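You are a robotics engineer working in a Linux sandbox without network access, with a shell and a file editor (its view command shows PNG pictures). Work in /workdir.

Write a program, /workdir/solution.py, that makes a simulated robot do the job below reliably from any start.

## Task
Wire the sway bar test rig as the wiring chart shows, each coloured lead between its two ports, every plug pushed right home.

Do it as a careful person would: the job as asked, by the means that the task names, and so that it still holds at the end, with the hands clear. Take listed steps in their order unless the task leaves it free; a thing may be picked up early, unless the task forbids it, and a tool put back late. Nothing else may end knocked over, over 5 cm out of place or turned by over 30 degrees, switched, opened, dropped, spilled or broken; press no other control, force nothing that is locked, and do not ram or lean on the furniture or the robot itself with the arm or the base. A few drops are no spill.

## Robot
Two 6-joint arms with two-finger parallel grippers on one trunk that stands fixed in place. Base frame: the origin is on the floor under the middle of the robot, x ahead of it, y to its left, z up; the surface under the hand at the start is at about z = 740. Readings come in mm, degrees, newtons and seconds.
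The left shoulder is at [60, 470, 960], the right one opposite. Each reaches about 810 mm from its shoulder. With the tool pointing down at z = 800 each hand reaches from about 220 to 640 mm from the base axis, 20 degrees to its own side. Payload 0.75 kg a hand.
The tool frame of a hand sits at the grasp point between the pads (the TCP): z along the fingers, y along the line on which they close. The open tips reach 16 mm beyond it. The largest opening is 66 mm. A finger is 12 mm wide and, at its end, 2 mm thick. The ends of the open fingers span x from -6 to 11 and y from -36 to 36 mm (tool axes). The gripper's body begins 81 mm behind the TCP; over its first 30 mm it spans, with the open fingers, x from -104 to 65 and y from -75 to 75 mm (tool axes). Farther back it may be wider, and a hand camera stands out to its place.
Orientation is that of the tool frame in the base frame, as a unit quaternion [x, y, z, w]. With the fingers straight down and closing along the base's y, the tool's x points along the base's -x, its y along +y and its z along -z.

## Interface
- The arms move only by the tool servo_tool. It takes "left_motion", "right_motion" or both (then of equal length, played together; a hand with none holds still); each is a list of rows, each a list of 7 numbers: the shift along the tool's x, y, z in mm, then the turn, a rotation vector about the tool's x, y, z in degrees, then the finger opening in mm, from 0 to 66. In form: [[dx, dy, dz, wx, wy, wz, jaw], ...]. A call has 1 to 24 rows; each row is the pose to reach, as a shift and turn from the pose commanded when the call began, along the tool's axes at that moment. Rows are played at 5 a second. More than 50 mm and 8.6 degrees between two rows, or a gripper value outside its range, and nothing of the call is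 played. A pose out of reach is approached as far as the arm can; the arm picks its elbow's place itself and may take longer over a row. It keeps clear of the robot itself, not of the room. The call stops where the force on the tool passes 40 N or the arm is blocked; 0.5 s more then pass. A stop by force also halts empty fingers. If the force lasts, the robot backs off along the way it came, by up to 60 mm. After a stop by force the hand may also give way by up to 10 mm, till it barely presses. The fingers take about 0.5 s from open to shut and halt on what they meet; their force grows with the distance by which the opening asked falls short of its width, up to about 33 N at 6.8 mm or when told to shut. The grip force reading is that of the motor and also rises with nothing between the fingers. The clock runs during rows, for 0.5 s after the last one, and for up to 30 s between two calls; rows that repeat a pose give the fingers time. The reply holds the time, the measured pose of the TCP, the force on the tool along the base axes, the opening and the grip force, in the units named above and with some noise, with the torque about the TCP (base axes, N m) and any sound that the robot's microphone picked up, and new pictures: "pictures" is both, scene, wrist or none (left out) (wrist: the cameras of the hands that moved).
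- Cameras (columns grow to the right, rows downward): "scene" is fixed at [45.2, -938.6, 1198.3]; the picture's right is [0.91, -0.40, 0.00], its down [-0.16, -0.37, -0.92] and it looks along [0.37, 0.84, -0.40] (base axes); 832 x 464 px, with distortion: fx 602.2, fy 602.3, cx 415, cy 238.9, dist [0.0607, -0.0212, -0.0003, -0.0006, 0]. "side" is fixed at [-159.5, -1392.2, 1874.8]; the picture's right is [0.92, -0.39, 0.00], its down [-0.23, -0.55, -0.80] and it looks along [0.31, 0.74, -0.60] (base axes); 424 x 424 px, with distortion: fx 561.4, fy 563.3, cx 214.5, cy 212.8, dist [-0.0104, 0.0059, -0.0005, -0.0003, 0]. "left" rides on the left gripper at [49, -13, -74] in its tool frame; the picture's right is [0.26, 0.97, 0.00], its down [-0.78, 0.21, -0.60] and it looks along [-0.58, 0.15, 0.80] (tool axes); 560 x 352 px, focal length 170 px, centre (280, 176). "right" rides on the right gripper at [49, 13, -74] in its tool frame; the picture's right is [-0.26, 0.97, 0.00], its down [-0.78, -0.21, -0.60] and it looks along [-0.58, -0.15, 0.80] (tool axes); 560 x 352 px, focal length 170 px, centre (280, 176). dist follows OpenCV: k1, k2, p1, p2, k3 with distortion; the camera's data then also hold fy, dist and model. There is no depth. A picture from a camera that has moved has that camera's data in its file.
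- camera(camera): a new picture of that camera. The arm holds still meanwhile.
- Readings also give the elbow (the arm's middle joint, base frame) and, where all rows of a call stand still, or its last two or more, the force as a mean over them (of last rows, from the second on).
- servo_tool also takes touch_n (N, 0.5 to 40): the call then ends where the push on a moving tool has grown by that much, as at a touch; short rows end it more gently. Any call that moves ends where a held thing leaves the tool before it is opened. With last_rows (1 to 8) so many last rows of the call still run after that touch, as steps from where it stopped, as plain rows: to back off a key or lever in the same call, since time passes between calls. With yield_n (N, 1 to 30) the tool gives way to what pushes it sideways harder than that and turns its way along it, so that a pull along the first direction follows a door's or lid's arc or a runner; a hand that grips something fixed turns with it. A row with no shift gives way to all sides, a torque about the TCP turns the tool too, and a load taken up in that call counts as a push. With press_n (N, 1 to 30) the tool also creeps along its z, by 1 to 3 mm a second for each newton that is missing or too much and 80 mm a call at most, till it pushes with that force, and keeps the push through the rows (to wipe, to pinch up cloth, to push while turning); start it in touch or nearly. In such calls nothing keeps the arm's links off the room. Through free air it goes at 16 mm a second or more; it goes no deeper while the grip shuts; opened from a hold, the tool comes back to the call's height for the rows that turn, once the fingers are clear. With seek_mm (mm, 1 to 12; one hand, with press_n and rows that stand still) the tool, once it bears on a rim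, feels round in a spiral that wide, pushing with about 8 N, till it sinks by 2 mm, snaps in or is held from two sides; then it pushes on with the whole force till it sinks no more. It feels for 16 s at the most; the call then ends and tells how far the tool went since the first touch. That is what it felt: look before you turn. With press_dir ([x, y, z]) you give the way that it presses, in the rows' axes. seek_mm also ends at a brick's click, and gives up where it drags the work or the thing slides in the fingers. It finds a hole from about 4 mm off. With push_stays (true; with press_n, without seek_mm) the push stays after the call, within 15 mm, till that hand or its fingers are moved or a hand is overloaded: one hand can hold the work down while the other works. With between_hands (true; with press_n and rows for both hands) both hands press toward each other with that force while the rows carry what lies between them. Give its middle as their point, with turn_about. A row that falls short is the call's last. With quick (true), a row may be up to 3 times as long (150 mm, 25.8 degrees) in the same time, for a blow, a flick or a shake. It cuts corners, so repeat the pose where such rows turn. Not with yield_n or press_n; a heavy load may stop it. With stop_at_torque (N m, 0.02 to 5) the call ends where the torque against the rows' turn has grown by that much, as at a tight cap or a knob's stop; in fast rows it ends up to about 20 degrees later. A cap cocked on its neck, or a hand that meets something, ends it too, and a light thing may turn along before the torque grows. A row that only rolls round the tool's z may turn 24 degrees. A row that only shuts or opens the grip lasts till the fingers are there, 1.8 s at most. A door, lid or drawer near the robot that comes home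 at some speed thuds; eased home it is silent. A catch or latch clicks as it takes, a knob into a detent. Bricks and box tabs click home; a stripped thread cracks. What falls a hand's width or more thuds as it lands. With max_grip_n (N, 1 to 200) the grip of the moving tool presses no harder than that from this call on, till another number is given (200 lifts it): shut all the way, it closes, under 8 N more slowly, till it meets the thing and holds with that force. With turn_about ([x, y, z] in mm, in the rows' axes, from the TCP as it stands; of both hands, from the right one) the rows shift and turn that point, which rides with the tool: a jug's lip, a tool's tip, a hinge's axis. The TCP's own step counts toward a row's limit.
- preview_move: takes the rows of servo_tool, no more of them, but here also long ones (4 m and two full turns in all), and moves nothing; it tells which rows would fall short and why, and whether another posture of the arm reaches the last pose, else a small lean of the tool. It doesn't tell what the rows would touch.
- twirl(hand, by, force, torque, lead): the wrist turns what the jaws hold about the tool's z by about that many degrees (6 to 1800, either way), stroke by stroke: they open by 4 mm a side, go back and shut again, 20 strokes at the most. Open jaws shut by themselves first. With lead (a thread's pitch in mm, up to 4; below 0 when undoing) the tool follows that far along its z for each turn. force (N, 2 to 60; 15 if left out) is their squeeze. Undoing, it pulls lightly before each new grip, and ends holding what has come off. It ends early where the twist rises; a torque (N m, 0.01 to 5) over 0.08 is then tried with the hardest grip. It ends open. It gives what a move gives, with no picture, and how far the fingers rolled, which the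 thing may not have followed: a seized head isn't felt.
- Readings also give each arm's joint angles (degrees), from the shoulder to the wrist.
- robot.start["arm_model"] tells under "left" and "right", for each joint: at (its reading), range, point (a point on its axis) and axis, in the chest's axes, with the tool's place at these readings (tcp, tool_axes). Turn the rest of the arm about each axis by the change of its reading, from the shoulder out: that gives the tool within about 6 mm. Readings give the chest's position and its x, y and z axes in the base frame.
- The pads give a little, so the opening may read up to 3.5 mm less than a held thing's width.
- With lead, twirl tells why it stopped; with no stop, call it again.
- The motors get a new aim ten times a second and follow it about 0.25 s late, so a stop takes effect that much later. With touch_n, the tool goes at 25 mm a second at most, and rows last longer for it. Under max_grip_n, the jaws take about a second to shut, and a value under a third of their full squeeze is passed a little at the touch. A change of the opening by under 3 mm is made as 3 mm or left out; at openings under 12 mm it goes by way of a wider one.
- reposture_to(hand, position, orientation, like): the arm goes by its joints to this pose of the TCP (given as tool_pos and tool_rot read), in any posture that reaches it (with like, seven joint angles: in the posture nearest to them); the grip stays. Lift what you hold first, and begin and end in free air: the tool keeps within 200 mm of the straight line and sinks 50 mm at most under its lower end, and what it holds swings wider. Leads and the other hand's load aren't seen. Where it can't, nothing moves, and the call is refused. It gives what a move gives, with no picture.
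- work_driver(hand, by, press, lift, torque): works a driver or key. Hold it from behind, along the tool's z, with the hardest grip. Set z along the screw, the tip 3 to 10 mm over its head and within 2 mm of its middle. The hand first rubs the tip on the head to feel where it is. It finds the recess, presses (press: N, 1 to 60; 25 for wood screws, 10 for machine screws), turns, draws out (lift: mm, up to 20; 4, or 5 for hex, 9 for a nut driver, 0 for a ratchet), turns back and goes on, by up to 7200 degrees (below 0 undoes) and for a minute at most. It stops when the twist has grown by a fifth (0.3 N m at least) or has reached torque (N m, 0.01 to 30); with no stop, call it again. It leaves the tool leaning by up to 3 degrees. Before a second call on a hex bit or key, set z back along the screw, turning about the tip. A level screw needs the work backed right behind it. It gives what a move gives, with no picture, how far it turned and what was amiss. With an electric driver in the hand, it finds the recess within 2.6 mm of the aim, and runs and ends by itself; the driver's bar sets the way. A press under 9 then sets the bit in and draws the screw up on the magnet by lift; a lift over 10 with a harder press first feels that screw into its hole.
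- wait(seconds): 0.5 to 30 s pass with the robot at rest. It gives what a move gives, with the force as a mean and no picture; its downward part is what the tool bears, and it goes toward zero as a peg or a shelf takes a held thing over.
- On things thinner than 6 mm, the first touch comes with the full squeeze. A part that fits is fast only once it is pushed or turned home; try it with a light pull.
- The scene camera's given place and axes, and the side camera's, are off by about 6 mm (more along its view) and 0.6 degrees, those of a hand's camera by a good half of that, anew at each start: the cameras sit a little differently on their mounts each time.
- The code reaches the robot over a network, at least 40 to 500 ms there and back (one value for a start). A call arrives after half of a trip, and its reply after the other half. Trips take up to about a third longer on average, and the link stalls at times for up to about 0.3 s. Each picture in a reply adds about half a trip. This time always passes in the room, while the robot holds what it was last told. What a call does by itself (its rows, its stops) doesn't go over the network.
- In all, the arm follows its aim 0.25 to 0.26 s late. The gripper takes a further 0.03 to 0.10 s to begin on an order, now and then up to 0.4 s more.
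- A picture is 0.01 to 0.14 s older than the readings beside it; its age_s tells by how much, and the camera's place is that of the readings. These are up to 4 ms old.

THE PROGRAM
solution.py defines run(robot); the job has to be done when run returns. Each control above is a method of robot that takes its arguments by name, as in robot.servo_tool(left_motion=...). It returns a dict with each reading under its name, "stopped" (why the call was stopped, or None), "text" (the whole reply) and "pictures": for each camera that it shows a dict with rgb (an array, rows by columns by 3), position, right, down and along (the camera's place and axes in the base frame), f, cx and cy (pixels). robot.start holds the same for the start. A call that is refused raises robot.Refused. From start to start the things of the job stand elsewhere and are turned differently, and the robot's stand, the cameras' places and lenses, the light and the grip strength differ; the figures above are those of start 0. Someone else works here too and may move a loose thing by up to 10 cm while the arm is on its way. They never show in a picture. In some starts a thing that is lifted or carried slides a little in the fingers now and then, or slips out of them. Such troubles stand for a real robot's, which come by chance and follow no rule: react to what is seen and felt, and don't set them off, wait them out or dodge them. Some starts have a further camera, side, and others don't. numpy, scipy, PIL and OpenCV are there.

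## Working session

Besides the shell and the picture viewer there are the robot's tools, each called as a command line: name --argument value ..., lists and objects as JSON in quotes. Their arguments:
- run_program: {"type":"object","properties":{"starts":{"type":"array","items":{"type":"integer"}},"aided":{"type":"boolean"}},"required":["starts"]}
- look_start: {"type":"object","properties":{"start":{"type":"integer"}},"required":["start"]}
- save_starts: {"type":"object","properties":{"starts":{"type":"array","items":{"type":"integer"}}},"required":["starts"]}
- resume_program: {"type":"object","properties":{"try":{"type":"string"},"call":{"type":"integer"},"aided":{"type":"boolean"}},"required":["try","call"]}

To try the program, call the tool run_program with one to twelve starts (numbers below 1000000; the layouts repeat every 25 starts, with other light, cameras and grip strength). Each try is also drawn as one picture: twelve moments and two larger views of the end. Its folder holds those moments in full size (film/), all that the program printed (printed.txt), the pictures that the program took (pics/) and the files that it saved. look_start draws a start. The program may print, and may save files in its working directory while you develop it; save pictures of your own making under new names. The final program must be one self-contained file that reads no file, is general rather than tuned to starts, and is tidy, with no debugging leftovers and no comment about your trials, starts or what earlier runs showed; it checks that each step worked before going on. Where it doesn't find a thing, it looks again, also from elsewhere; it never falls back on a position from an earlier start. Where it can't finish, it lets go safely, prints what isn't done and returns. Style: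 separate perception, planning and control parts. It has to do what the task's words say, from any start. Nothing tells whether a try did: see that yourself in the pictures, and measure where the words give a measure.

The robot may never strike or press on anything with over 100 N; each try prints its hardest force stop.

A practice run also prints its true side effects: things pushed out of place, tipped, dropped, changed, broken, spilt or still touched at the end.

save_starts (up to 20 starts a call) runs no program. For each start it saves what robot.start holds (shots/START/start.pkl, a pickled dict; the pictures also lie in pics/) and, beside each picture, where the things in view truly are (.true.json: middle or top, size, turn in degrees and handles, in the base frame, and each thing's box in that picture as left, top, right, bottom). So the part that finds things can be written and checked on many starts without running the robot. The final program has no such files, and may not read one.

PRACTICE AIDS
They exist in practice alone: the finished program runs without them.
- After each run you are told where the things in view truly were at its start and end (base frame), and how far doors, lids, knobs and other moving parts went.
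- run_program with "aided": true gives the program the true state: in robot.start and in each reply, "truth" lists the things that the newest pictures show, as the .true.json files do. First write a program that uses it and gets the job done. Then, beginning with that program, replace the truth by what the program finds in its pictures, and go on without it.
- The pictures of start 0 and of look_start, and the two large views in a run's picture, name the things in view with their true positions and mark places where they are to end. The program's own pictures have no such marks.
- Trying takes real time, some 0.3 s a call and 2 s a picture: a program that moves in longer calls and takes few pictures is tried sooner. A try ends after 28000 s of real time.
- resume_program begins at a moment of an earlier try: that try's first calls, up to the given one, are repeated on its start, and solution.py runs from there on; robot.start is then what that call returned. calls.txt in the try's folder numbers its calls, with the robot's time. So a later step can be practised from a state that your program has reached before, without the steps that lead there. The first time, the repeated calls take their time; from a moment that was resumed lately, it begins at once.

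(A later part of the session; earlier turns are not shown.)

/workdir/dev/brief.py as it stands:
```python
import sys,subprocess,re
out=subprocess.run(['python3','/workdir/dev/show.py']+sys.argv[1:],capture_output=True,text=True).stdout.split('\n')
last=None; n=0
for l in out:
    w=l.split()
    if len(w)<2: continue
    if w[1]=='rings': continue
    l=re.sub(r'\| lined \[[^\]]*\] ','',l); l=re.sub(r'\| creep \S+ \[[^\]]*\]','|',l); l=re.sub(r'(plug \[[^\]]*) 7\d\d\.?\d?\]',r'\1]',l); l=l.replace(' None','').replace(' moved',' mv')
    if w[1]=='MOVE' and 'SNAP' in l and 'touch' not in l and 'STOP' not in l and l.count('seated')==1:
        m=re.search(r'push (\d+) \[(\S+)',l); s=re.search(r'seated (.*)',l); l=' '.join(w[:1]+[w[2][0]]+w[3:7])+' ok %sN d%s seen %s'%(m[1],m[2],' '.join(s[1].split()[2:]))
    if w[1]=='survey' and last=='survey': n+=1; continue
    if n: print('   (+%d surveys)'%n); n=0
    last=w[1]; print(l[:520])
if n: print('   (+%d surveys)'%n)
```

```bash
cd /workdir; cat src/e_arm.py
```

```text
# ======================================================================================
# Control
# ======================================================================================

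JOINT_STIFFNESS = np.array([1.45, 5.5, 4.1, 1.27, 2.4, 0.25])  # N m for each degree
LEAST_JOINT_STEP = np.array([0.02, 0.02, 0.02, 0.15, 0.05, 0.15])
# Where a pin feels for its socket, sideways and upward of where that is expected.
TOUCHES = ((0, 0), (0, 3), (0, -3), (0, 6), (0, -6), (3, 0), (-3, 0), (0, 9))
# Each push has a force, a sideways sway and a rocking angle; a pin that is pushed straight tends to bind.
FIRST_PUSHES = ((5, 6, 0), (8, 0, 3), (10, 0, 3))
FURTHER_PUSHES = ((10, 0, 3), (12, 0, 3), (14, 0, 3), (14, 6, 5), (16, 0, 5), (18, 6, 3), (20, 0, 5), (22, 0, 3),
                  (24, 0, 2))
CAUGHT_DEPTH, MOST_DEPTH = 8.0, 22.0  # beyond the second, the fingers are sliding along the plug


class Setback(Exception):
    """A step did not work out; the job looks again and goes on from what it finds."""


class Arm:
    """Moves one tool to true poses, in spite of its soft joints and their friction."""

    def __init__(self, robot, side):
        start = robot.start
        self.robot, self.side, self.sign = robot, side, SIDES[side]
        chest = Pose(start["chest position"], np.transpose(start["chest axes"]))
        self.kinematics = Kinematics(start["arm_model"][side], chest)
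        self.calibration = Calibration(self.kinematics)
        # How far each joint's command has to lead it, going down (first row) and going up.
        self.lead = np.array([[-0.15, -1.1, -0.45, -0.2, -0.3, -0.2], [0.15, 0.35, 0.45, 0.2, 0.1, 0.2]])
        self._read(start)
        self.command, self.jaw, self.snapped = self.joints, OPEN, False

    def _read(self, reply):
        side = self.side
        self.reading = Pose(reply[side + "_tool_pos"], Rotation.from_quat(reply[side + "_tool_rot"]).as_matrix())
        self.joints = self.kinematics.inverse(self.reading, np.array(reply[side + "_joint angles"])[REAL_JOINTS])
        self.gap, self.pictures = reply[side + "_finger_gap"], reply.get("pictures")

    @property
    def tool(self):
        return self.calibration.tool(self.joints)

    @property
    def holds(self):
        return self.jaw == 0 and self.gap > 2

    def raised(self, height=850.0):
        """The tool's pose, lifted to this height if it is lower."""
        tool = self.tool
        return tool.shifted(max(0, height - tool.p[2]) * Z)

    def _call(self, control, **arguments):
        try:
            reply = control(**arguments)
        except self.robot.Refused as refusal:
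            raise Setback(f"a move was refused ({refusal})") from refusal
        self._read(reply)
        return reply

    def _between(self, start, goal, stride):
        """Joint commands from one to another, in steps that are short enough for a row."""
        for count in itertools.count(int(abs(goal - start).max() / 12) + 1):
            commands = np.linspace(start, goal, count + 1)
            poses = [self.kinematics.forward(joints) for joints in commands]
            steps = [first.inverse() @ second for first, second in zip(poses, poses[1:])]
            if all(length(step.p) < stride and length(turn_vector(step.R)) < 6.5 for step in steps):
                return list(commands[1:])

    def _play(self, commands, stride=40.0, hold=0, **options):
        """Leads the joints' command through the given ones. Tells whether it got through unstopped."""
        path = [joints for start, goal in zip([self.command, *commands], commands)
                for joints in self._between(start, goal, stride)] + commands[-1:] * hold
        while path:
            origin = self.kinematics.forward(self.command).inverse()
            poses = [origin @ self.kinematics.forward(joints) for joints in path[:24]]
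            rows = [[*pose.p, *turn_vector(pose.R), self.jaw] for pose in poses]
            rows = list(itertools.takewhile(lambda row: length(row[3:6]) < 90, rows))
            reply = self._call(self.robot.servo_tool, **{self.side + "_motion": np.array(rows).tolist()}, **options)
            self.snapped |= "snap" in reply["text"]
            if reply["stopped"] or "out of reach" in reply["text"]:
                dbg("STOP", reply["stopped"], [k + str(v) for k, v in reply.items() if "out of reach" in k])
                if not reply["stopped"]:
                    self._reset_command()
                self.command = self.joints
                return False
            self.command, path = path[len(rows) - 1], path[len(rows):]
        return True

    def _reset_command(self):
        """Makes the pose that is read the commanded one."""
        self._call(self.robot.reposture_to, hand=self.side, like=np.insert(self.joints, 2, 0).tolist(),
                   position=self.reading.p.tolist(), orientation=Rotation.from_matrix(self.reading.R).as_quat().tolist())

    def _aim(self, goal, start):
        """The joint command that makes the joints go from `start` to `goal` and stay there."""
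        return goal + self.lead[(goal > start).astype(int), range(6)]

    def travel(self, *poses, stride=40.0, **options):
        """Goes through some poses in free air: straight, except where that would strain the arm."""
        path, last = [self.joints], self.tool
        for pose in poses:
            count = int(length(pose.p - last.p) / (2.8 * stride)) + 1
            for share in np.linspace(0, 1, count + 1)[1:]:
                joints = self.calibration.joints(last.toward(pose, share), EASY_POSTURE)
                if comfortable(joints) or (share == 1 and pose is poses[-1]):
                    path.append(joints)
            last = pose
        if not self._play([self._aim(goal, start) for start, goal in zip(path, path[1:])], stride, 1, **options):
            raise Setback("the arm was stopped on its way")

    def step(self, pose, learn=True):
        """Makes a short, exact move, and learns from it how much lead the joints need here."""
        goal = self.calibration.joints(pose, self.joints)
        moving = abs(goal - self.joints) > LEAST_JOINT_STEP
        which = (goal > self.joints).astype(int), np.arange(6)
        if not self._play([np.where(moving, self._aim(goal, self.joints), self.command)], stride=15):
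            raise Setback("the arm met something")
        if learn:
            self.lead[which] += 0.7 * moving * np.clip(self.command - self.joints - self.lead[which], -0.6, 0.6)

    def push(self, poses, force, place):
        """Goes through some poses against what it touches, with the joints wound up for this force at this place."""
        goals = [self.calibration.joints(pose, self.joints) for pose in poses]
        ahead = self.calibration.joints(poses[0].shifted(5 * unit(force)), self.joints)
        wind = self._aim(ahead, goals[0]) - ahead + self.kinematics.torques(self.joints, force, place) / JOINT_STIFFNESS
        return self._play([goal + wind for goal in goals], stride=8, hold=2)

    def relax(self):
        self._play([self.joints + self.lead.mean(0)], stride=20)

    def set_jaw(self, opening):
        self.jaw = opening
        self._play([self.command], hold=2)

    def look(self):
        self._play([self.command], pictures="wrist")
        return self.calibration.place(Picture(self.pictures[self.side], self.reading, self.joints, self.gap))


def close_on(arm, grip):
    """Lowers the fingers round a plug and shuts them."""
    arm.jaw = grip.opening
    arm.travel(grip.tool.shifted(16 * grip.up), stride=20)
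    for height in (8, 3, 0):
        arm.step(grip.tool.shifted(height * grip.up), learn=height > 5)
    dbg("  down err", (grip.tool.inverse() @ arm.tool).p, (arm.tool.p - grip.tool.p)[2])
    if (arm.tool.p - grip.tool.p) @ grip.up > 6:
        raise Setback("the fingers came down on something")
    arm.set_jaw(0)
    dbg("  gap", arm.gap)


def let_go(arm, opening=22.0):
    """Opens the fingers and draws them off what they held."""
    arm.relax()
    arm.set_jaw(opening)
    away = arm.tool @ Pose(-30 * Z)
    arm.travel(away, away.shifted(40 * Z), stride=20)


def held_pose(tool, plug_pose):
    """A plug's pose in the frame of the tool whose fingers have squared it up."""
    held = tool.inverse() @ plug_pose
    along, across = unit(held.R[:, 0] * [1, 0, 1]), np.sign(held.R[1, 1]) * Y
    return Pose(held.p * [1, 0, 1], np.c_[along, across, np.cross(along, across)])


class Insertion:
    """An arm's work at a socket. `entering` is the plug's pose with its pin's tip in the mouth."""

    def __init__(self, arm, entering, held):
        self.arm, self.mouth, self.held = arm, entering @ Pose(PIN_TIP * X), held @ Pose(PIN_TIP * X)
        self.stopped = arm.snapped = False

    @property
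    def tip(self):
        """The pin's tip: its depth, and how far it lies beside and over the socket's axis."""
        return (self.mouth.inverse() @ self.arm.tool @ self.held).p

    def tool_at(self, depth, aside=0.0, pitch=0.0):
        return self.mouth @ Pose((depth, aside, 0), turn(pitch * Y)) @ self.held.inverse()

    def bear(self, force, sway, rock):
        """Bears on the plug along its pin, swaying it and rocking it about its tip."""
        depth = self.tip[0] + np.sign(force)
        poses = [self.tool_at(depth, way * sway, way * rock) for way in (0, 1, 1, -1, -1, 0)]
        self.stopped = not self.arm.push(poses, force * self.mouth.R[:, 0], self.mouth @ (depth * X))
        dbg("  push", force, self.tip, "SNAP" * self.arm.snapped)
        if not self.arm.holds:
            raise Setback("the plug has slipped out of the fingers")

    def line_up(self):
        """Brings the pin's tip right in front of the mouth, then up to it."""
        for _ in range(3):
            self.arm.travel(self.tool_at(-19), stride=15)
            for depth in (-14, -10, -6):
                self.arm.step(self.tool_at(depth), learn=depth > -14)
            dbg("  lined", self.tip)
            if length(self.tip[1:]) < 1:
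                break
        for depth in (-3, -1, 1, 3):
            self.arm.step(self.tool_at(depth), learn=False)
            dbg("  creep", depth, self.tip)
            if depth - self.tip[0] > 1.5:
                break

    def enter(self):
        """Feels for the socket till the pin is caught in it. Tells whether it is."""
        expected = self.mouth
        for aside, up in TOUCHES:
            self.mouth, before = expected @ Pose((0, aside, up)), np.nan
            dbg("  touch", aside, up)
            self.line_up()
            for push in FIRST_PUSHES:
                self.bear(*push)
                depth = self.tip[0]
                if self.arm.snapped or depth > CAUGHT_DEPTH or depth > max(before + 1, CAUGHT_DEPTH - 2):
                    return True
                if depth < before + 0.7 and depth < 3:
                    break
                before = depth
            self.arm.relax()
        self.arm.travel(self.tool_at(-30), stride=15)
        return False

    def push_home(self, most, deepest=MOST_DEPTH):
        """Pushes ever harder till the plug snaps in, and once more to bed it. Tells whether it snapped."""
        for force, sway, rock in FURTHER_PUSHES:
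            if self.arm.snapped:
                self.bear(force, 0, 2)
                break
            if force > most or self.tip[0] > deepest:
                break
            self.bear(force, sway, rock)
            if self.stopped:
                break
        self.arm.relax()
        return self.arm.snapped

    def draw_out(self, most):
        """Pulls with up to so much force. Tells whether the plug came out."""
        start = self.tip[0]
        for force in range(6, most + 1, 3):
            self.bear(-force, 0, 3 * (force > 6))
            if self.stopped or self.tip[0] < start - 9:
                break
        self.arm.relax()
        if self.tip[0] > start - 9:
            return False
        self.arm.travel(self.arm.tool.shifted(-max(0, self.tip[0] + 25) * self.mouth.R[:, 0]), stride=10)
        return True
```

```bash
cd /workdir; cat src/f_job.py
```

```text
# ======================================================================================
# The job
# ======================================================================================

SEARCH_PLANE = lying((545, -100, 775), 0)  # upright across the table; the first pictures are searched on it
# Hand poses for pictures, for the left arm; the right one mirrors them. Place, heading, tilt:
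FAR_LOOKS = ((400, 60, 900, 0, 50), (390, 130, 900, -5, 45), (400, 0, 890, -10, 50))
# Share of the way out to the rig's end, distance from its face, height, heading, tilt, roll:
NEAR_LOOKS = ((1.0, 65, 850, -15, 45, 0), (1.0, 70, 805, 15, 20, 0), (0.8, 65, 860, 0, 45, 20),
              (0.4, 65, 830, 15, 20, 0), (0.2, 70, 830, -30, 5, 0), (0.1, 80, 820, 0, 25, -20),
              (0.0, 65, 860, -15, 45, 0))
# Place in the rig's frame, tilt:
CHART_LOOKS = ((0, -30, 290, 62), (-40, 30, 280, 60), (-40, -100, 280, 60), (-80, -30, 250, 60), (-110, -30, 190, 60))
# By how much each further round of pictures is taken from elsewhere.
ELSEWHERE = np.array([(0, 0, 0), (-25, 45, 20), (-10, -45, 10), (-45, 20, 40), (0, 80, 25)], float)
CARRY_HEIGHT, DRAG_HEIGHT = 70.0, 38.0  # of the tool over the table
MOST_STEPS, MOST_PRESSES = 80, 6


class Job:
    def __init__(self, robot):
        self.arms = [Arm(robot, side) for side in SIDES]
        self.bench = Bench(SEARCH_PLANE)
        self.busy = None  # the arm that is over the table
        self.held = None  # the plug that it holds, with its pose in the tool's frame
        self.surveys = 0
        self.missed = 0   # how many plugs the last survey did not find
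        self.idle = 0     # how many surveys in a row have shown nothing to do
        self.snag_force = 20  # what pull ends a carry; it grows with each, since the joints' friction shows in it

    # ---- Looking ----

    def park(self, arm):
        arm.jaw = OPEN
        arm.travel(arm.raised(880), hand_pose((330, 380 * arm.sign, 980), tilt=10))

    def use(self, arm):
        """Clears the table for an arm."""
        if self.busy not in (arm, None):
            self.park(self.busy)
        self.busy = arm

    def look_from(self, arm, place, heading, tilt, roll=0):
        """A list of one picture, with the fingers tilted as far toward `tilt` as the arm allows; else of none."""
        for less in (0, 8, 16, 24):
            tool = hand_pose(place, heading, tilt - less, roll)
            if reaches(arm.calibration, tool):
                self.use(arm)
                arm.travel(tool)
                return [arm.look()]
        dbg("unreachable look", arm.side, place)
        return []

    def look_at(self, arm, point, distance=115.0):
        """A picture of a point of the table from above, or None where the arm can't get one."""
        tool = plan_look(arm, np.r_[point[:2], table_height(self.bench.rig)], distance)
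        if tool is None:
            return None
        self.use(arm)
        arm.jaw = OPEN
        arm.travel(arm.raised(), tool)
        return arm.look()

    def fit_rig(self, pictures, edges, least):
        """Fits the rig and the arms to the rings in the pictures, if that explains so many rings for each arm."""
        sightings, rig = [], self.bench.rig
        for arm in self.arms:
            for picture in map(arm.calibration.place, pictures[arm]):
                rings = find_rings(picture, rig)
                named = (name_rings_by_place if edges else name_rings_by_pattern)(picture, rings, rig)
                sightings += [(arm.side, picture, named)] * bool(named)
        fitted, rig = adjust({arm.side: arm.calibration for arm in self.arms}, rig, sightings, edges)
        explained = Counter()
        for side, picture, named in sightings:
            explained[side] += count_explained(picture, named, rig, fitted[side])
        dbg("rings", [(side[0], len(named)) for side, _, named in sightings], dict(explained), rig.p, rig.heading)
        if min(explained[side] for side in SIDES) < least:
            return False
        self.bench.rig = rig
        for arm in self.arms:
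            arm.calibration = fitted[arm.side]
        return True

    def find_rig(self, pictures):
        for shift in ELSEWHERE:
            for arm, (x, y, z, heading, tilt) in itertools.product(self.arms, FAR_LOOKS):
                pictures[arm] += self.look_from(arm, (x, y * arm.sign, z) + shift, heading * arm.sign, tilt)
            if self.fit_rig(pictures, {}, least=12):
                return
        raise Setback("the rig was not found")

    def calibrate(self, pictures):
        """Learns from close pictures of the rig where each arm's tool and camera truly are."""
        for shift in ELSEWHERE:
            rig = self.bench.rig
            for arm, (share, back, z, heading, tilt, roll) in itertools.product(self.arms[::-1], NEAR_LOOKS):
                inner, outer = 30 * arm.sign, (rig @ SOCKETS[0 if arm.sign > 0 else 11])[1]
                place = (rig.p[0] - back, inner + share * (outer - inner), z) + shift
                pictures[arm] += self.look_from(arm, place, heading * arm.sign, tilt, roll * arm.sign)
            edges = {arm.side: (pictures[arm][0], find_finger_edges(pictures[arm])) for arm in self.arms}
            if self.fit_rig(pictures, edges, least=25) and self.fit_rig(pictures, edges, least=40):
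                dbg_cal(self)
                return
        raise Setback("the sockets were not seen well enough")

    def find_wiring(self):
        rig = self.bench.rig
        arm = self.arms[int(rig.p[1] < 0)]
        for shift, (*place, tilt) in itertools.product(ELSEWHERE[:3], CHART_LOOKS):
            for picture in self.look_from(arm, rig @ place + shift * [1, 1, 0], 0, tilt):
                self.bench.wiring = read_chart(picture, rig)
            if self.bench.wiring:
                return
        raise Setback("the chart could not be read")

    def survey(self):
        """Looks the table over for the loose plugs, each time from other places."""
        bench, shift = self.bench, ELSEWHERE[self.surveys % len(ELSEWHERE)]
        self.surveys += 1
        for row, y in enumerate((-330, -150, 20, 170, 340)[::-self.busy.sign]):
            for x in (-160, -70)[::(-1) ** row]:
                point = bench.rig @ (x, y, 0) + shift
                picture = self.look_at(self.arms[int(point[1] < 0)], point, 130)
                if picture:
                    bench.update(bench.view(picture))
        self.missed = bench.missing()
        dbg("survey", [(p.colour, p.pose.p[:2].round().tolist(), round(p.pose.heading), round(p.trust, 2)) for p in bench.loose])

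    def look_again(self, arm, point):
        """Looks at the loose plugs round a point from right above it, since they may have moved."""
        picture = self.look_at(arm, point)
        if picture:
            self.bench.update(self.bench.view(picture))

    def check_seat(self, socket):
        """Looks at a plug in its socket. One that seems to have come out, even a little, no longer counts as home."""
        bench, seat = self.bench, self.bench.filled[socket]
        point = at_socket(bench.rig, socket).p - 15 * X
        arm = max(self.arms, key=lambda arm: arm.sign * point[1] + 60 * (arm is self.busy))
        picture = next(filter(None, (self.look_at(arm, point + shift) for shift in ELSEWHERE)), None)
        if picture is None:
            raise Setback("a socket is out of sight")
        bench.update(bench.view(picture))
        before, seat.depth = seat.depth, seated_depth(View(picture, bench.rig), bench.wiring[socket], bench.rig, socket)
        if ring_shows(picture, bench.rig, socket):
            dbg("  RING SHOWS", socket)
            seat.snapped = seat.home = False
        elif before and seat.depth and seat.depth < min(before, PIN_LENGTH - 1.5) - 3:
            seat.home = False

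    # ---- Handling ----

    def pick(self, arm, plug):
        """Takes a loose plug up. Tells whether it is held firmly."""
        try:
            self.held, firm = self.grip_plug(arm, plug)
        except Setback:
            self.bench.failed.append(plug)
            raise
        self.bench.loose = [other for other in self.bench.loose if other is not plug]
        return firm

    def grip_plug(self, arm, plug):
        """Shuts the fingers on a plug after a last look from close by. Gives the held plug and whether it is firm."""
        bench = self.bench
        grip, retry = plan_grip(arm, plug, bench), bench.failures(plug) > 0
        self.use(arm)
        arm.jaw = 30
        arm.travel(arm.raised(), grip.tool.shifted(80 * grip.up), grip.tool.shifted(38 * grip.up))
        seen = next_to(plug, find_plugs(bench.view(arm.look()), plug.colour, bench.rig), 12)
        if seen is None and not retry:
            raise Setback(f"the {plug.colour} plug does not show from close by")
        seen = seen or plug
        grip = plan_grip(arm, seen, bench) or grip
        dbg("  plug", seen.pose.p, seen.pose.heading, "moved", (plug.pose.inverse() @ seen.pose).p[:2], seen.trust,
            "grip", (seen.pose.inverse() @ grip.tool @ (PAD_DEPTH * Z))[::2], grip.opening, grip.cost, "" if grip.firm else "LOOSE")
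        close_on(arm, grip)
        by_body = 12 < arm.gap < (13.8 if grip.crowded else 19.2)
        if not (by_body or (arm.holds and (retry or not grip.firm))):
            raise Setback(f"the {plug.colour} plug was not gripped well")
        on_edge = 0.4 * max(0, arm.gap - 13) * by_body  # a plug that lies on an edge is as much higher as it is wider
        return Plug(plug.colour, held_pose(arm.tool, seen.pose.shifted(on_edge * Z))), grip.firm and by_body

    def carry(self, arm, tool):
        """Takes the held plug to a tool pose, feeling for snags; one that hangs by its boot or cord stays low."""
        path = plan_carry(arm.tool, self.held.pose, tool, self.bench, CARRY_HEIGHT if arm.gap > 12 else DRAG_HEIGHT)
        try:
            arm.travel(*path, stride=30, touch_n=self.snag_force)
        except Setback:
            if arm.holds:
                self.unsnag(arm, path)
            raise
        if not arm.holds:
            raise Setback(f"the {self.held.colour} plug has slipped out of the fingers")

    def unsnag(self, arm, path):
        """Takes a snagged plug back to the table. The plugs whose cords it may have pulled must be pressed again."""
        bench, tool, held, self.held = self.bench, arm.tool, self.held, None
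        dbg("SNAG", tool.p, self.snag_force)
        for socket, seat in bench.filled.items():
            seat.home &= length(at_socket(bench.rig, socket).p - tool.p) > 110
        self.snag_force = min(self.snag_force + 3, 40)
        back, away = plan_retreat(tool, held.pose, path, bench.rig)
        with suppress(Setback):
            arm.travel(*back, stride=20)
            arm.travel(away, stride=20, touch_n=self.snag_force)
        place = arm.tool.p
        let_go(arm, 26)
        self.look_again(arm, place)

    def lay_down(self, arm, taker, near, view):
        """Lays the held plug on a bare spot near a place, and sees where it has come to lie."""
        tool = plan_spot(arm, taker, self.held, self.bench, view, near)
        if tool is None:
            raise Setback("there is no room to lay a plug down")
        dbg("  spot", (tool @ self.held.pose).p, (tool @ self.held.pose).heading)
        self.carry(arm, tool.shifted(20 * Z))
        for lift in (10, 4, 0):
            arm.step(tool.shifted(lift * Z), learn=lift > 5)
        place, self.held = (arm.tool @ self.held.pose).p, None
        let_go(arm, 26)
        self.look_again(arm, place)

    def lay_out(self, move):
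        """Lays a plug where it is in nobody's way and its taker can grip it."""
        arm, bench = move.arm, self.bench
        near = plan_place(move, bench)
        bench.layouts[move.plug.colour] += 1
        view = bench.view(self.look_at(arm, near, 130) or arm.look())
        self.pick(arm, move.plug)
        self.lay_down(arm, move.taker, near, view)

    def insert(self, move):
        """Takes a plug to its socket, from above so that it gets no cord before its face, and pushes it in.

        Where the fingers would meet the rig before it is home, they only start it, and grip it anew later.
        """
        arm, socket, rig = move.arm, move.socket, self.bench.rig
        firm = self.pick(arm, move.plug)
        roll, room = plan_roll(arm, socket, self.held.pose, rig), headroom(self.held.pose)
        if roll is None or not firm:
            raise Setback("the plug is not held so that it can go in")
        work = Insertion(arm, at_socket(rig, socket, 0, roll), self.held.pose)
        self.carry(arm, work.tool_at(-19).shifted(24 * Z))
        if not work.enter():
            raise Setback("the pin did not find the socket")
        only_start = room < 2.5
        snapped = work.push_home(12, max(CAUGHT_DEPTH, PIN_LENGTH + room - 3)) if only_start else work.push_home(24)
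        if not (snapped or (only_start and work.tip[0] > CAUGHT_DEPTH - 1)) and work.draw_out(most=6):
            raise Setback("the pin was not in the socket")
        self.leave(arm, socket, Seat(snapped, snapped and not (only_start or work.stopped)))

    def leave(self, arm, socket, seat):
        """Lets go of a plug in a socket, and sees whether it stays there."""
        self.held, self.bench.filled[socket] = None, seat
        let_go(arm, arm.gap + 9)
        self.check_seat(socket)

    def press_again(self, socket):
        """Grips a plug anew that sticks in its socket, and pushes it home; one that won't go is drawn out."""
        bench, seat = self.bench, self.bench.filled[socket]
        bench.presses[socket] += 1
        dbg("PRESS", socket, seat)
        rolls = {arm: plan_roll(arm, socket, USUAL_HOLD, bench.rig) for arm in self.arms}
        arm = min((arm for arm in self.arms if rolls[arm] is not None), key=lambda arm: abs(rolls[arm]))
        pose = at_socket(bench.rig, socket, np.clip(seat.depth or 11, 8, 14), rolls[arm])
        grip = Grip(pose @ Pose(-2 * X) @ USUAL_HOLD.inverse(), 27, up=pose.R[:, 2])
        self.use(arm)
        arm.jaw = grip.opening
        arm.travel(arm.raised(), grip.tool.shifted(65 * grip.up))
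        close_on(arm, grip)
        if arm.gap < 7:
            del bench.filled[socket]
            raise Setback("there is no plug in the socket")
        held = held_pose(arm.tool, pose)
        work = Insertion(arm, at_socket(bench.rig, socket, 0, rolls[arm]), held)
        snapped = work.push_home(most=14 if seat.snapped else 24) or seat.snapped
        if not snapped and bench.presses[socket] % 2 == 0 and work.draw_out(most=21):
            self.held = Plug(bench.wiring[socket], held)
            del bench.filled[socket]
            raise Setback("the plug would not go home")
        self.leave(arm, socket, Seat(snapped, snapped and not work.stopped))

    def put_back(self, arm):
        """Lays the held plug down somewhere near the hand."""
        rig = self.bench.rig
        arm.relax()
        tool, near = arm.tool, np.array([rig.p[0] - 150, arm.tool.p[1]])
        self.carry(arm, Pose((min(tool.p[0], rig.p[0] - 120), near[1], table_height(rig) + CARRY_HEIGHT), tool.R))
        self.lay_down(arm, arm, near, self.bench.view(arm.look()))

    def recover(self):
        """Frees the busy hand: it lays down what it holds, and failing that lets go where it is."""
        arm = self.busy
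        if self.held and arm.holds:
            with suppress(Setback):
                self.put_back(arm)
        self.held = None
        if arm.jaw < OPEN:
            with suppress(Setback):
                let_go(arm, min(max(arm.gap + 8, 22), OPEN))

    # ---- The whole ----

    def is_done(self):
        """Whether all plugs are home, and still show so when they are looked over once more."""
        if not self.bench.unfinished():
            for socket in range(12)[::self.busy.sign]:
                self.check_seat(socket)
        return not self.bench.unfinished()

    def choose_move(self):
        """The best move, chosen anew after a look at its plug; None where there is none."""
        bench, looked = self.bench, []
        for _ in range(4):
            move = plan_move(self.arms, bench, self.busy)
            if move is None or any(length(move.plug.pose.p - place) < 30 for place in looked[-1:]):
                break
            looked.append(move.plug.pose.p)
            self.look_again(move.arm, move.plug.pose.p)
        return plan_move(self.arms, bench, self.busy)

    def next_step(self):
        bench = self.bench
        for socket in bench.unfinished():
            if socket in bench.filled and bench.presses[socket] < MOST_PRESSES:
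                return self.press_again(socket)
        if bench.missing() > self.missed:
            self.survey()
        move = self.choose_move()
        if move is None:
            self.idle += 1
            return self.survey()
        self.idle = 0
        dbg("MOVE", move.arm.side, move.plug.colour, move.plug.pose.p[:2], move.socket, move.taker and "LAYOUT " + move.taker.side, move.cost)
        (self.lay_out if move.taker else self.insert)(move)

    def wire(self):
        for _ in range(MOST_STEPS):
            try:
                if self.idle > len(ELSEWHERE) or self.is_done():
                    return
                self.next_step()
            except Setback as setback:
                dbg("SETBACK", setback)
                self.recover()

    def prepare(self):
        for arm in self.arms:
            self.park(arm)
        pictures = {arm: [] for arm in self.arms}
        self.find_rig(pictures)
        self.calibrate(pictures)
        self.find_wiring()

    def clear_hands(self):
        for arm in self.arms:
            for _ in range(3):
                with suppress(Setback):
                    self.park(arm)
                    break

    def report(self):
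        bench = self.bench
        for socket in bench.unfinished():
            state = "is not pushed right home in" if socket in bench.filled else "is missing from"
            print(f"Not done: the {bench.wiring[socket]} plug {state} port {socket + 1} from the left.")
        if not bench.unfinished():
            print("All six leads are wired as the chart shows, and all twelve plugs have snapped home.")

    def run(self):
        try:
            self.prepare()
        except Setback as setback:
            print(f"Not done: no lead is wired, since {setback}.")
        else:
            self.wire()
            self.report()
        self.clear_hands()


def run(robot):
    Job(robot).run()
```

```bash
cd /workdir; cat dev/lib.py dev/pics.py dev/crop.py dev/t5.py dev/b2.sh; ls runs | tail -12; ls runs/018_start30; tail -60 runs/018_start30/dbg.txt | cut -c1-220
```

```text
import pickle,glob,json,time,sys,os
exec(''.join(open(f).read() for f in sorted(glob.glob('/workdir/src/[a-f]_*.py'))),globals())
from mont import mont
np.set_printoptions(suppress=True,precision=2,linewidth=200)
def loadrun(run):
    d=sorted(glob.glob(f'/workdir/runs/{run}*'))[0]; log=pickle.load(open(d+'/log.pkl','rb')); st=log[0][2]
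    files=[f for f in sorted(glob.glob(d+'/pics/*.png'),key=lambda f:int(os.path.basename(f).split('_')[0])) if '/000_' not in f]
    kin={s:Kinematics(st['arm_model'][s],Pose(st['chest position'])) for s in SIDES}
    p,h,v=pickle.load(open(d+'/cal.pkl','rb'))[:3]; cal={s:Calibration(kin[s],v[s]) for s in SIDES}; P=[]
    for i,(name,kw,r) in enumerate(log[1:]):
        if 'left_tool_pos' in r: last=r
        for s,data in r['pictures'].items():
            r=last
            f=files.pop(0); assert s in f
            tool=Pose(r[s+'_tool_pos'],Rotation.from_quat(r[s+'_tool_rot']).as_matrix())
            q=kin[s].inverse(tool,np.array(r[s+'_joint angles'])[REAL_JOINTS])
            pic=cal[s].place(Picture(dict(data,rgb=cv2.imread(f)[:,:,::-1]),tool,q,r[s+'_finger_gap'])); pic.side=s; pic.file=f; pic.call=i+1; P.append(pic)
    return P,lying(p,h),cal,log
def bgr(p): return np.ascontiguousarray(np.clip(p.rgb if hasattr(p,'rgb') else p,0,255)[:,:,::-1].astype(np.uint8))
def truth(i):
    T={}
    for f in glob.glob(f'/workdir/shots/{i}/pics/*.true.json'):
        for t in json.load(open(f))['things']:
            if t['name'].endswith('plug'):
                h=(t['yaw']+90+180)%360-180; T[tuple(t['centre'])]=(t['name'].split()[0],lying(t['centre'],h),t['tilt'])
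    return list(T.values())
RUNS=[(i,'011_start%d'%i if i!=1 else None) for i in (0,2,4,5,6,7,8,10,11)]+[(3,'010_start3')]
COL=dict(red=(0,0,255),yellow=(0,255,255),green=(0,200,0),blue=(255,0,0),white=(255,255,255),black=(0,0,0))
def seg(v):
    im=np.full(v.hidden.shape+(3,),(90,120,150),np.float32); im[v.hidden]=(150,100,150)
    for c,s in v.shares.items(): im=im*(1-s[...,None])+s[...,None]*COL[c]
    return im.astype(np.uint8)
def draw(im,p,pose,k=1,col=(255,0,255),parts=None):
    for part in parts or (PLUG_BODY,PLUG_BOOT,PLUG_PIN): cv2.polylines(im,[cv2.convexHull((((p.project(pose@part)+.5)*k-.5)*16).astype(np.int32))],True,col,1,cv2.LINE_AA,4)
def dbg(*a): pass
def events(run):
    d=sorted(glob.glob(f'/workdir/runs/{run}'))[0]
    return [(int(l.split()[0]),l.split()[1],l) for l in open(d+'/dbg.txt') if l.split() and l.split()[0].isdigit()]
def crop(im,p,pose,k=6,r=(45,55),over=True,parts=None):
    c=np.rint(p.project(pose.p)).astype(int); big=cv2.resize(im,None,fx=k,fy=k,interpolation=cv2.INTER_CUBIC)
    if over: draw(big,p,pose,k,parts=parts)
    big=cv2.copyMakeBorder(big,600,600,600,600,0)
    return big[600+k*(c[1]-r[1]):600+k*(c[1]+r[1]),600+k*(c[0]-r[0]):600+k*(c[0]+r[0])]
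from lib import *
# usage: pics.py out cols scale run:call,call ... (last picture at or before each call)
ims=[]
for a in sys.argv[3:]:
    run,calls=a.split(':'); P,rig,cal,log=loadrun(run)
    for c in map(int,calls.split(',')):
        p=[p for p in P if p.call<=c][-1]; im=bgr(p)[::-1,::-1][20:310,90:470]; im=cv2.resize(im,None,fx=float(sys.argv[2]),fy=float(sys.argv[2]),interpolation=cv2.INTER_CUBIC)
        cv2.putText(im,'%s #%d'%(run[4:],p.call),(4,16),0,.55,(255,0,255),2); ims.append(im)
mont(ims,'/workdir/pics/a.png',int(sys.argv[1]),1,rot=False)
from lib import *
# crop.py run x y from_call [n]
P,rig,cal,log=loadrun(sys.argv[1]); pt=np.array([float(sys.argv[2]),float(sys.argv[3]),747.])
sel=[p for p in P if p.call>=int(sys.argv[4]) and length(p.camera.p[:2]-pt[:2])<140 and p.shows(p.project(pt[None]),25).all()]
print([p.call for p in sel]); ims=[]
for p in sel[:int(sys.argv[5]) if len(sys.argv)>5 else 8]:
    c=p.project(pt[None])[0].astype(int); im=cv2.copyMakeBorder(bgr(p),80,80,80,80,0)[c[1]+30:c[1]+130,c[0]+30:c[0]+130][::-1,::-1]
    im=cv2.resize(im,None,fx=3,fy=3,interpolation=cv2.INTER_CUBIC); cv2.putText(im,'#%d'%p.call,(4,16),0,.55,(255,0,255),2); ims.append(im)
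mont(ims,'/workdir/pics/a.png',4,1,rot=False)
from lib import *
ims=[]
for run,calls,col,pt in (('014_start9',(483,507,531,555),'black',(408,-114)),('014_start11',(608,611,617),'red',(428,-70))):
    P,rig,cal,log=loadrun(run)
    for c in calls:
        p=[p for p in P if p.call<=c][-1]; v=View(p,rig); f=find_plugs(v,col,rig); pose=Pose((*pt,747))
        print(run,c,[(q.pose.p[:2].round(),round(q.pose.heading),round(q.match,2),round(q.area)) for q in f])
        for im in (bgr(p),seg(v)): ims.append(crop(im,p,f[0].pose if f else pose,k=3,r=(45,50),over=bool(f)))
mont(ims,'/workdir/pics/a.png',6,1)
#!/bin/bash
for r in "$@"; do python3 /workdir/dev/brief.py $r | grep -v " ok [0-9]*N" | grep -v "^68 survey" | sed -E 's/(\| seated [0-9]+ [a-z]+ [0-9. -]+){4,}.*$/| (inspect)/; s/All six.*home\./OK/; s/STOP the force on the tool passed its limit at/STOP/g; s/Seat\(snapped=(.)[a-z]+, home=(.)[a-z]+, depth=([0-9]+|None)[0-9.]*\)/\1\2 \3/' | cut -c1-330; done
017_start27
017_start31
017_start32
017_start34
017_start36
017_start8
018_start28
018_start29
018_start30
018_start31
018_start51
018_start8
cal.pkl
calls.txt
dbg.txt
film
film.png
log.pkl
pics
printed.txt
solution.py
346   creep -1 [-0.4  1.7 -0.1]
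347   creep 1 [0.7 1.6 2. ]
348   creep 3 [ 0.8  1.8 -0.1]
349   push 5 [ 2.2 -0.4 -0.5] 
350   push 8 [ 7.2 -0.2 -0.8] 
351   push 10 [11.4 -0.3  0.5] 
352   push 12 [16.8 -0.1  0.8] SNAP
353   push 14 [17.4 -0.  -0.1] SNAP
359   seated 4 black 15.53 0.68 37.45
361 MOVE right green [ 485.5 -307.8] 5 None 0.02
363   plug [ 485.  -308.   747.4] 35.06 moved [-0.5  0.1] 0.96 grip [-4.   1.4] 26 0.00 
367   down err [-1.9 -0.2 -1.1] 1.69
368   gap 12.90
369   touch 0 0
373   lined [-6.3 -0.2 -1.2]
377   lined [-5.6 -0.2 -0.9]
378   creep -3 [-2.8 -0.2 -0. ]
379   creep -1 [-1.   1.3  1. ]
380   creep 1 [1.3 0.1 0.2]
381   creep 3 [1.8 0.6 0.8]
382   push 5 [ 7.1 -0.4  1. ] 
383   push 8 [11.4 -0.   0.8] 
384   push 10 [13.1 -0.   0.6] 
385   push 12 [16.8 -0.1  0.7] SNAP
386   push 14 [17.5 -0.  -0.2] SNAP
392   seated 5 green 15.00 0.91 158.25
396 MOVE right blue [ 430.6 -340. ] 9 None 0.02
398   plug [ 430.1 -340.2  747.4] 29.70 moved [-0.5  0.2] 0.97 grip [-4.   0.3] 26 0.01 
402   down err [ 0.3  0.1 -1.1] 1.03
403   gap 12.90
404   touch 0 0
408   lined [-5.6  0.1 -0.2]
409   creep -3 [-3.6  0.2 -0.9]
410   creep -1 [-1.1 -0.7 -0.6]
411   creep 1 [0.8 0.5 0.2]
412   creep 3 [1.  0.6 0.1]
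413   push 5 [ 5.4 -0.2  0.6] 
414   push 8 [10.1 -0.4  0.5] 
415   push 10 [12.1 -0.  -0.1] 
416   push 12 [13.4  0.2 -0.5] 
417   push 14 [17.2  0.2  0.1] SNAP
418   push 14 [18.  -0.1 -1. ] SNAP
424   seated 9 blue 14.95 0.94 254.32
445 survey []
466 survey [('yellow', [425.0, 237.0], 72, 0.67)]
490 survey [('yellow', [343.0, 141.0], 43, 0.54)]
492 MOVE left yellow [332.9 135.1] 1 None 2.34
496 SETBACK the yellow plug does not show from close by
508 MOVE left yellow [341.9 141.2] 1 None 4.27
510   plug [341.9 141.2 747.4] 42.49 moved [0. 0.] 0.63 grip [2.  1.4] 26 3.03 
514   down err [-0.5 -1.5 -0.4] 0.52
515   gap 3.10
515 SETBACK the plug is not held so that it can go in
518   spot [310.5 199.5 748.4] 0.00
550 survey [('yellow', [447.0, 236.0], 33, 0.45), ('yellow', [274.0, 95.0], 170, 0.35)]
578 survey []
599 survey []
620 survey []
641 survey []
662 survey [('yellow', [442.0, 232.0], 33, 0.5), ('yellow', [274.0, 95.0], 170, 0.37)]
```

```bash
cd /workdir/dev; python3 crop.py 018_start30 447 236 425 12; cp ../pics/a.png ../pics/b.png; python3 pics.py 3 1.3 018_start30:56,58,60,62,64,66; cat ../runs/018_start30/printed.txt | cut -c1-300 | tail -20
```

```text
[443, 445, 449, 469, 471, 473, 475, 504, 508, 529, 531, 533, 553, 559, 561, 597, 599, 603, 635, 639, 641, 643, 645]
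Not done: the yellow plug is missing from port 2 from the left.
Not done: the yellow plug is missing from port 7 from the left.
calls 665 clock 1320.5 real 1565 setbacks 2
```

View /workdir/pics/b.png

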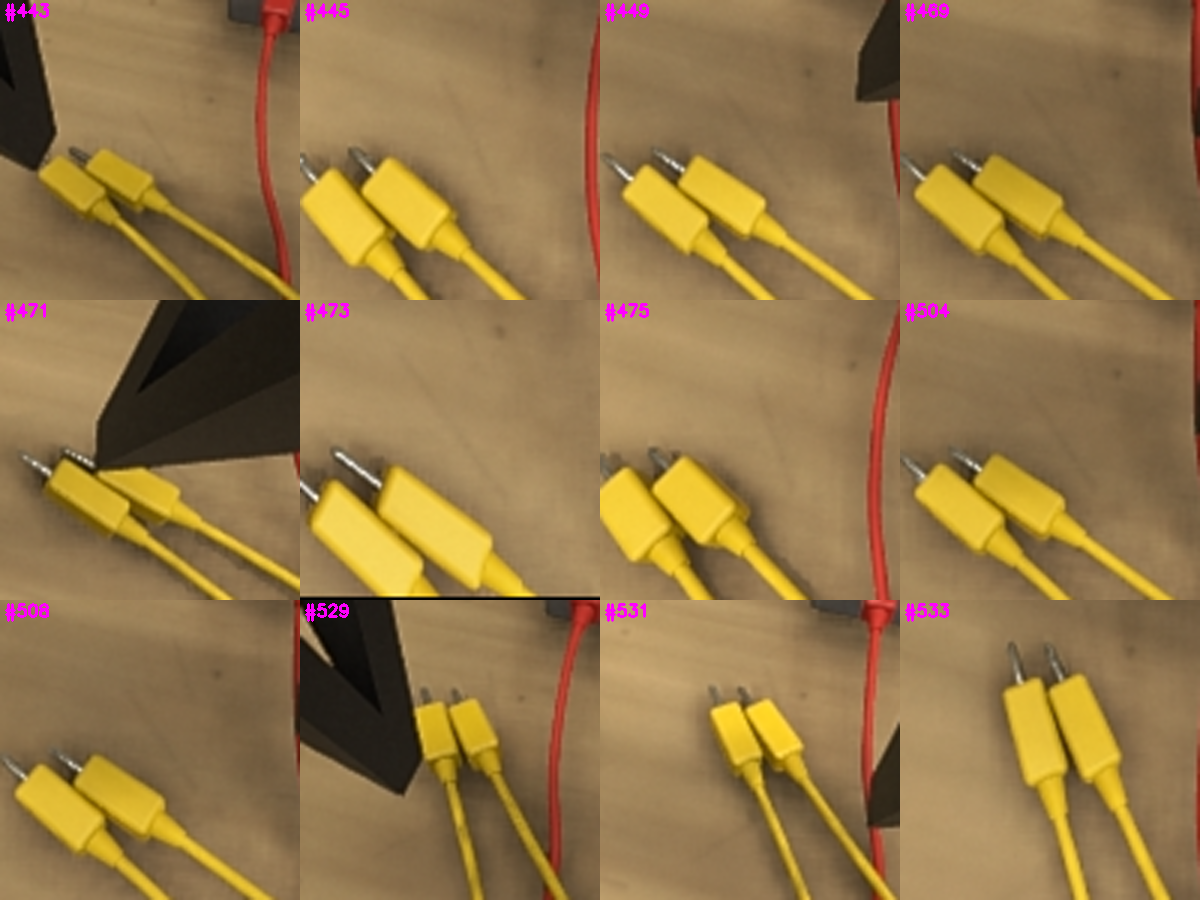

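```bash
cd /workdir/dev; grep -E "survey|MOVE|SETBACK" ../runs/018_start30/dbg.txt | cut -c1-600 | head -14
```

```text
68 survey [('yellow', [374.0, 218.0], 33, 0.94), ('red', [427.0, 115.0], -23, 0.91), ('red', [396.0, 68.0], -23, 0.91), ('white', [416.0, -6.0], -8, 0.9), ('yellow', [393.0, 161.0], 29, 0.9), ('green', [426.0, -302.0], 4, 0.88), ('green', [421.0, -246.0], 4, 0.88), ('blue', [379.0, -444.0], -24, 0.86), ('blue', [400.0, -392.0], -24, 0.85), ('white', [407.0, -68.0], -4, 0.85), ('black', [457.0, -150.0], -32, 0.84), ('black', [425.0, -195.0], -38, 0.83)]
70 MOVE left red [396.5  67.7] 2 None 0.56
99 MOVE right green [ 420.9 -245.8] 10 None 0.51
127 MOVE right blue [ 378.7 -443.5] 11 None 0.55
159 MOVE left white [417.6  -5.5] 3 None 0.95
206 MOVE left red [430.7 115.1] 0 None 1.38
255 MOVE right black [ 425.  -196.6] 7 None 1.26
301 survey [('white', [422.0, -93.0], -54, 0.87), ('green', [486.0, -308.0], 33, 0.87), ('blue', [401.0, -391.0], -26, 0.83), ('black', [458.0, -151.0], -32, 0.82)]
304 MOVE right white [421.8 -93.5] 8 None 1.09
332 MOVE right black [ 458.1 -151.7] 4 None 0.38
361 MOVE right green [ 485.5 -307.8] 5 None 0.02
396 MOVE right blue [ 430.6 -340. ] 9 None 0.02
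445 survey []
466 survey [('yellow', [425.0, 237.0], 72, 0.67)]
```

View /workdir/pics/a.png

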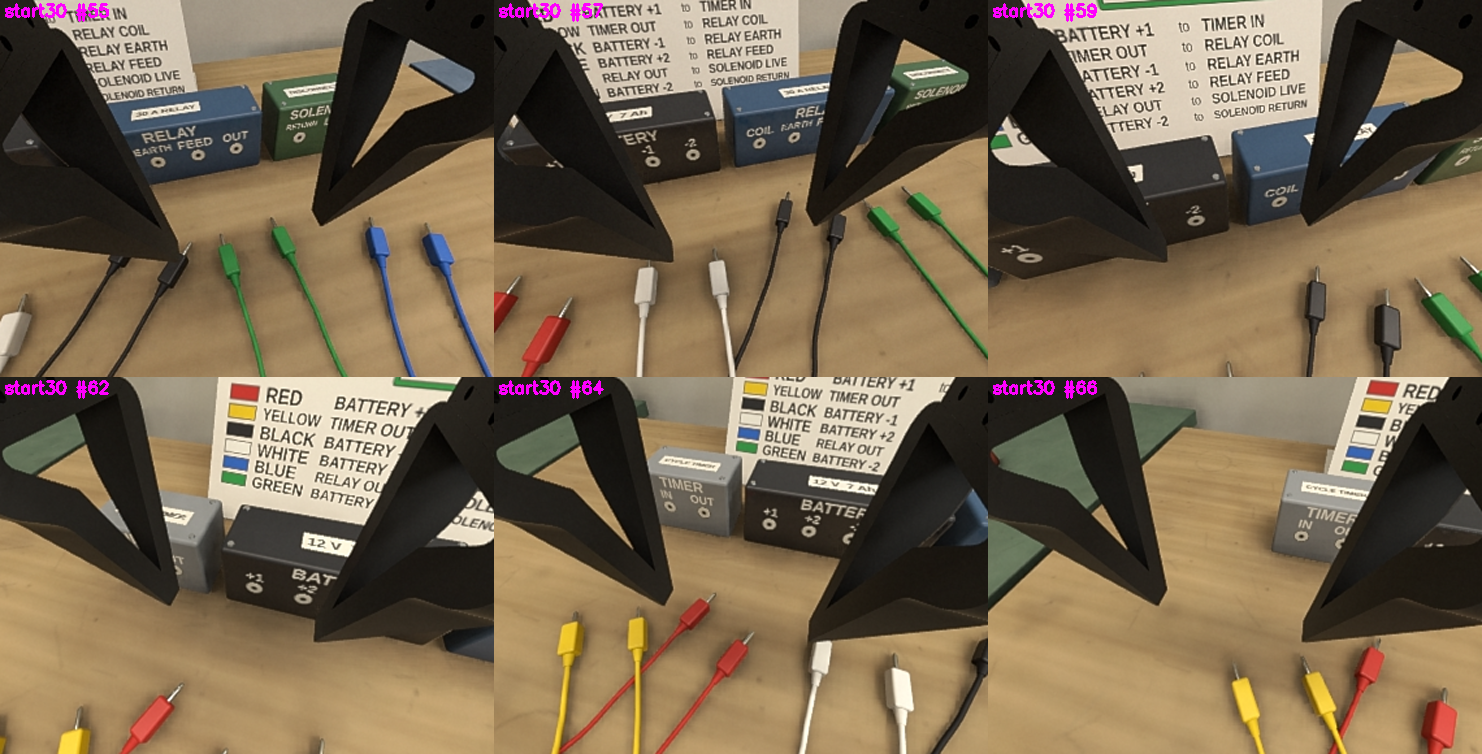

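```bash
cd /workdir/runs; awk '$1>=470 && $1<=530' 018_start31/dbg.txt | cut -c1-200; echo; grep -n "no plug" 018_start51/dbg.txt; n=$(grep "no plug" 018_start51/dbg.txt | head -1 | cut -d' ' -f1); awk -v n=$n '$1>=n-50 && $1<=n+3' 018_start51/dbg.txt | cut -c1-200
```

```text
472   lined [-6.   0.3  0.3]
473   creep -3 [-3.5 -1.   0.7]
474   creep -1 [-2.9 -0.3 -0.7]
475   push 5 [4.8 0.5 1.7] 
476   push 8 [ 5.2  0.4 -6. ] 
477   push 10 [ 6.6  1.  -6.4] 
478   push 10 [ 8.   1.4 -4.6] 
479   push 12 [10.7  0.4 -4.8] 
485   seated 0 red 28.10 0.00 69.63
485   RING SHOWS 0
485 PRESS 0 Seat(snapped=False, home=False, depth=None)
490   down err [3.9 2.4 0.9] -2.15
491   gap 0.00
491 SETBACK there is no plug in the socket
515 survey [('white', [421.0, 105.0], 64, 0.84), ('red', [399.0, 239.0], 94, 0.8), ('yellow', [363.0, 307.0], 63, 0.8)]
518 MOVE left white [419.2 105.3] 3 None 0.55
520   plug [418.  104.8 746.3] 60.84 moved [-1.   0.8] 0.92 grip [2.  1.4] 20 0.51 
524   down err [ 0.4  1.3 -0.2] 0.10
525   gap 12.70
526   touch 0 0
530   lined [-6.4  0.5 -0.8]

255:580 SETBACK there is no plug in the socket
532 MOVE right yellow [389.2  13.7] 6 None 0.85
534   plug [389.   11.1 746.7] -71.51 moved [ 2.4 -0.8] 0.96 grip [-10.   3.] 26 1.22 
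538   down err [-0.2  2.6  0.2] -0.23
539   gap 12.90
540   touch 0 0
544   lined [  3.3 -12.5  -0.4]
548   lined [ -0.2 -10.7  -1. ]
552   lined [ 0.  -7.3  0.6]
553   creep -3 [-1.3 -1.5 -0.3]
554   creep -1 [-1.  -0.9 -0.2]
555   creep 1 [ 3.4 -4.6  0.3]
556   creep 3 [ 3.1 -2.1  0.8]
557   push 5 [ 10.5 -14.1  -7.3] 
558   push 10 [10.7 -3.5 -3.7] 
559   push 12 [10.7 -2.8 -2.7] 
560   push 14 [10.6 -1.8 -3.7] 
561   push 14 [10.6 -2.9 -2.5] 
562   push 16 [10.8 -1.1 -3.1] 
563   push 18 [11.2 -0.4 -3.8] 
564   push 20 [11.2 -0.4 -3.1] 
565   push 22 [21.9 -1.1 -0.3] 
566 STOP stopped in row 4 (right hand): the force on the tool passed its limit at 40 N (the readings are from after the stop); the commanded pose is now the measured one []
566   push 24 [21.4 -0.1 -1.1] 
568   push -6 [16.  -0.5 -0.9] 
574   seated 6 yellow 25.14 -0.22 92.38
574   RING SHOWS 6
574 PRESS 6 Seat(snapped=False, home=False, depth=None)
579   down err [-0.6  0.  -2.2] 2.23
580   gap 0.00
580 SETBACK there is no plug in the socket
```

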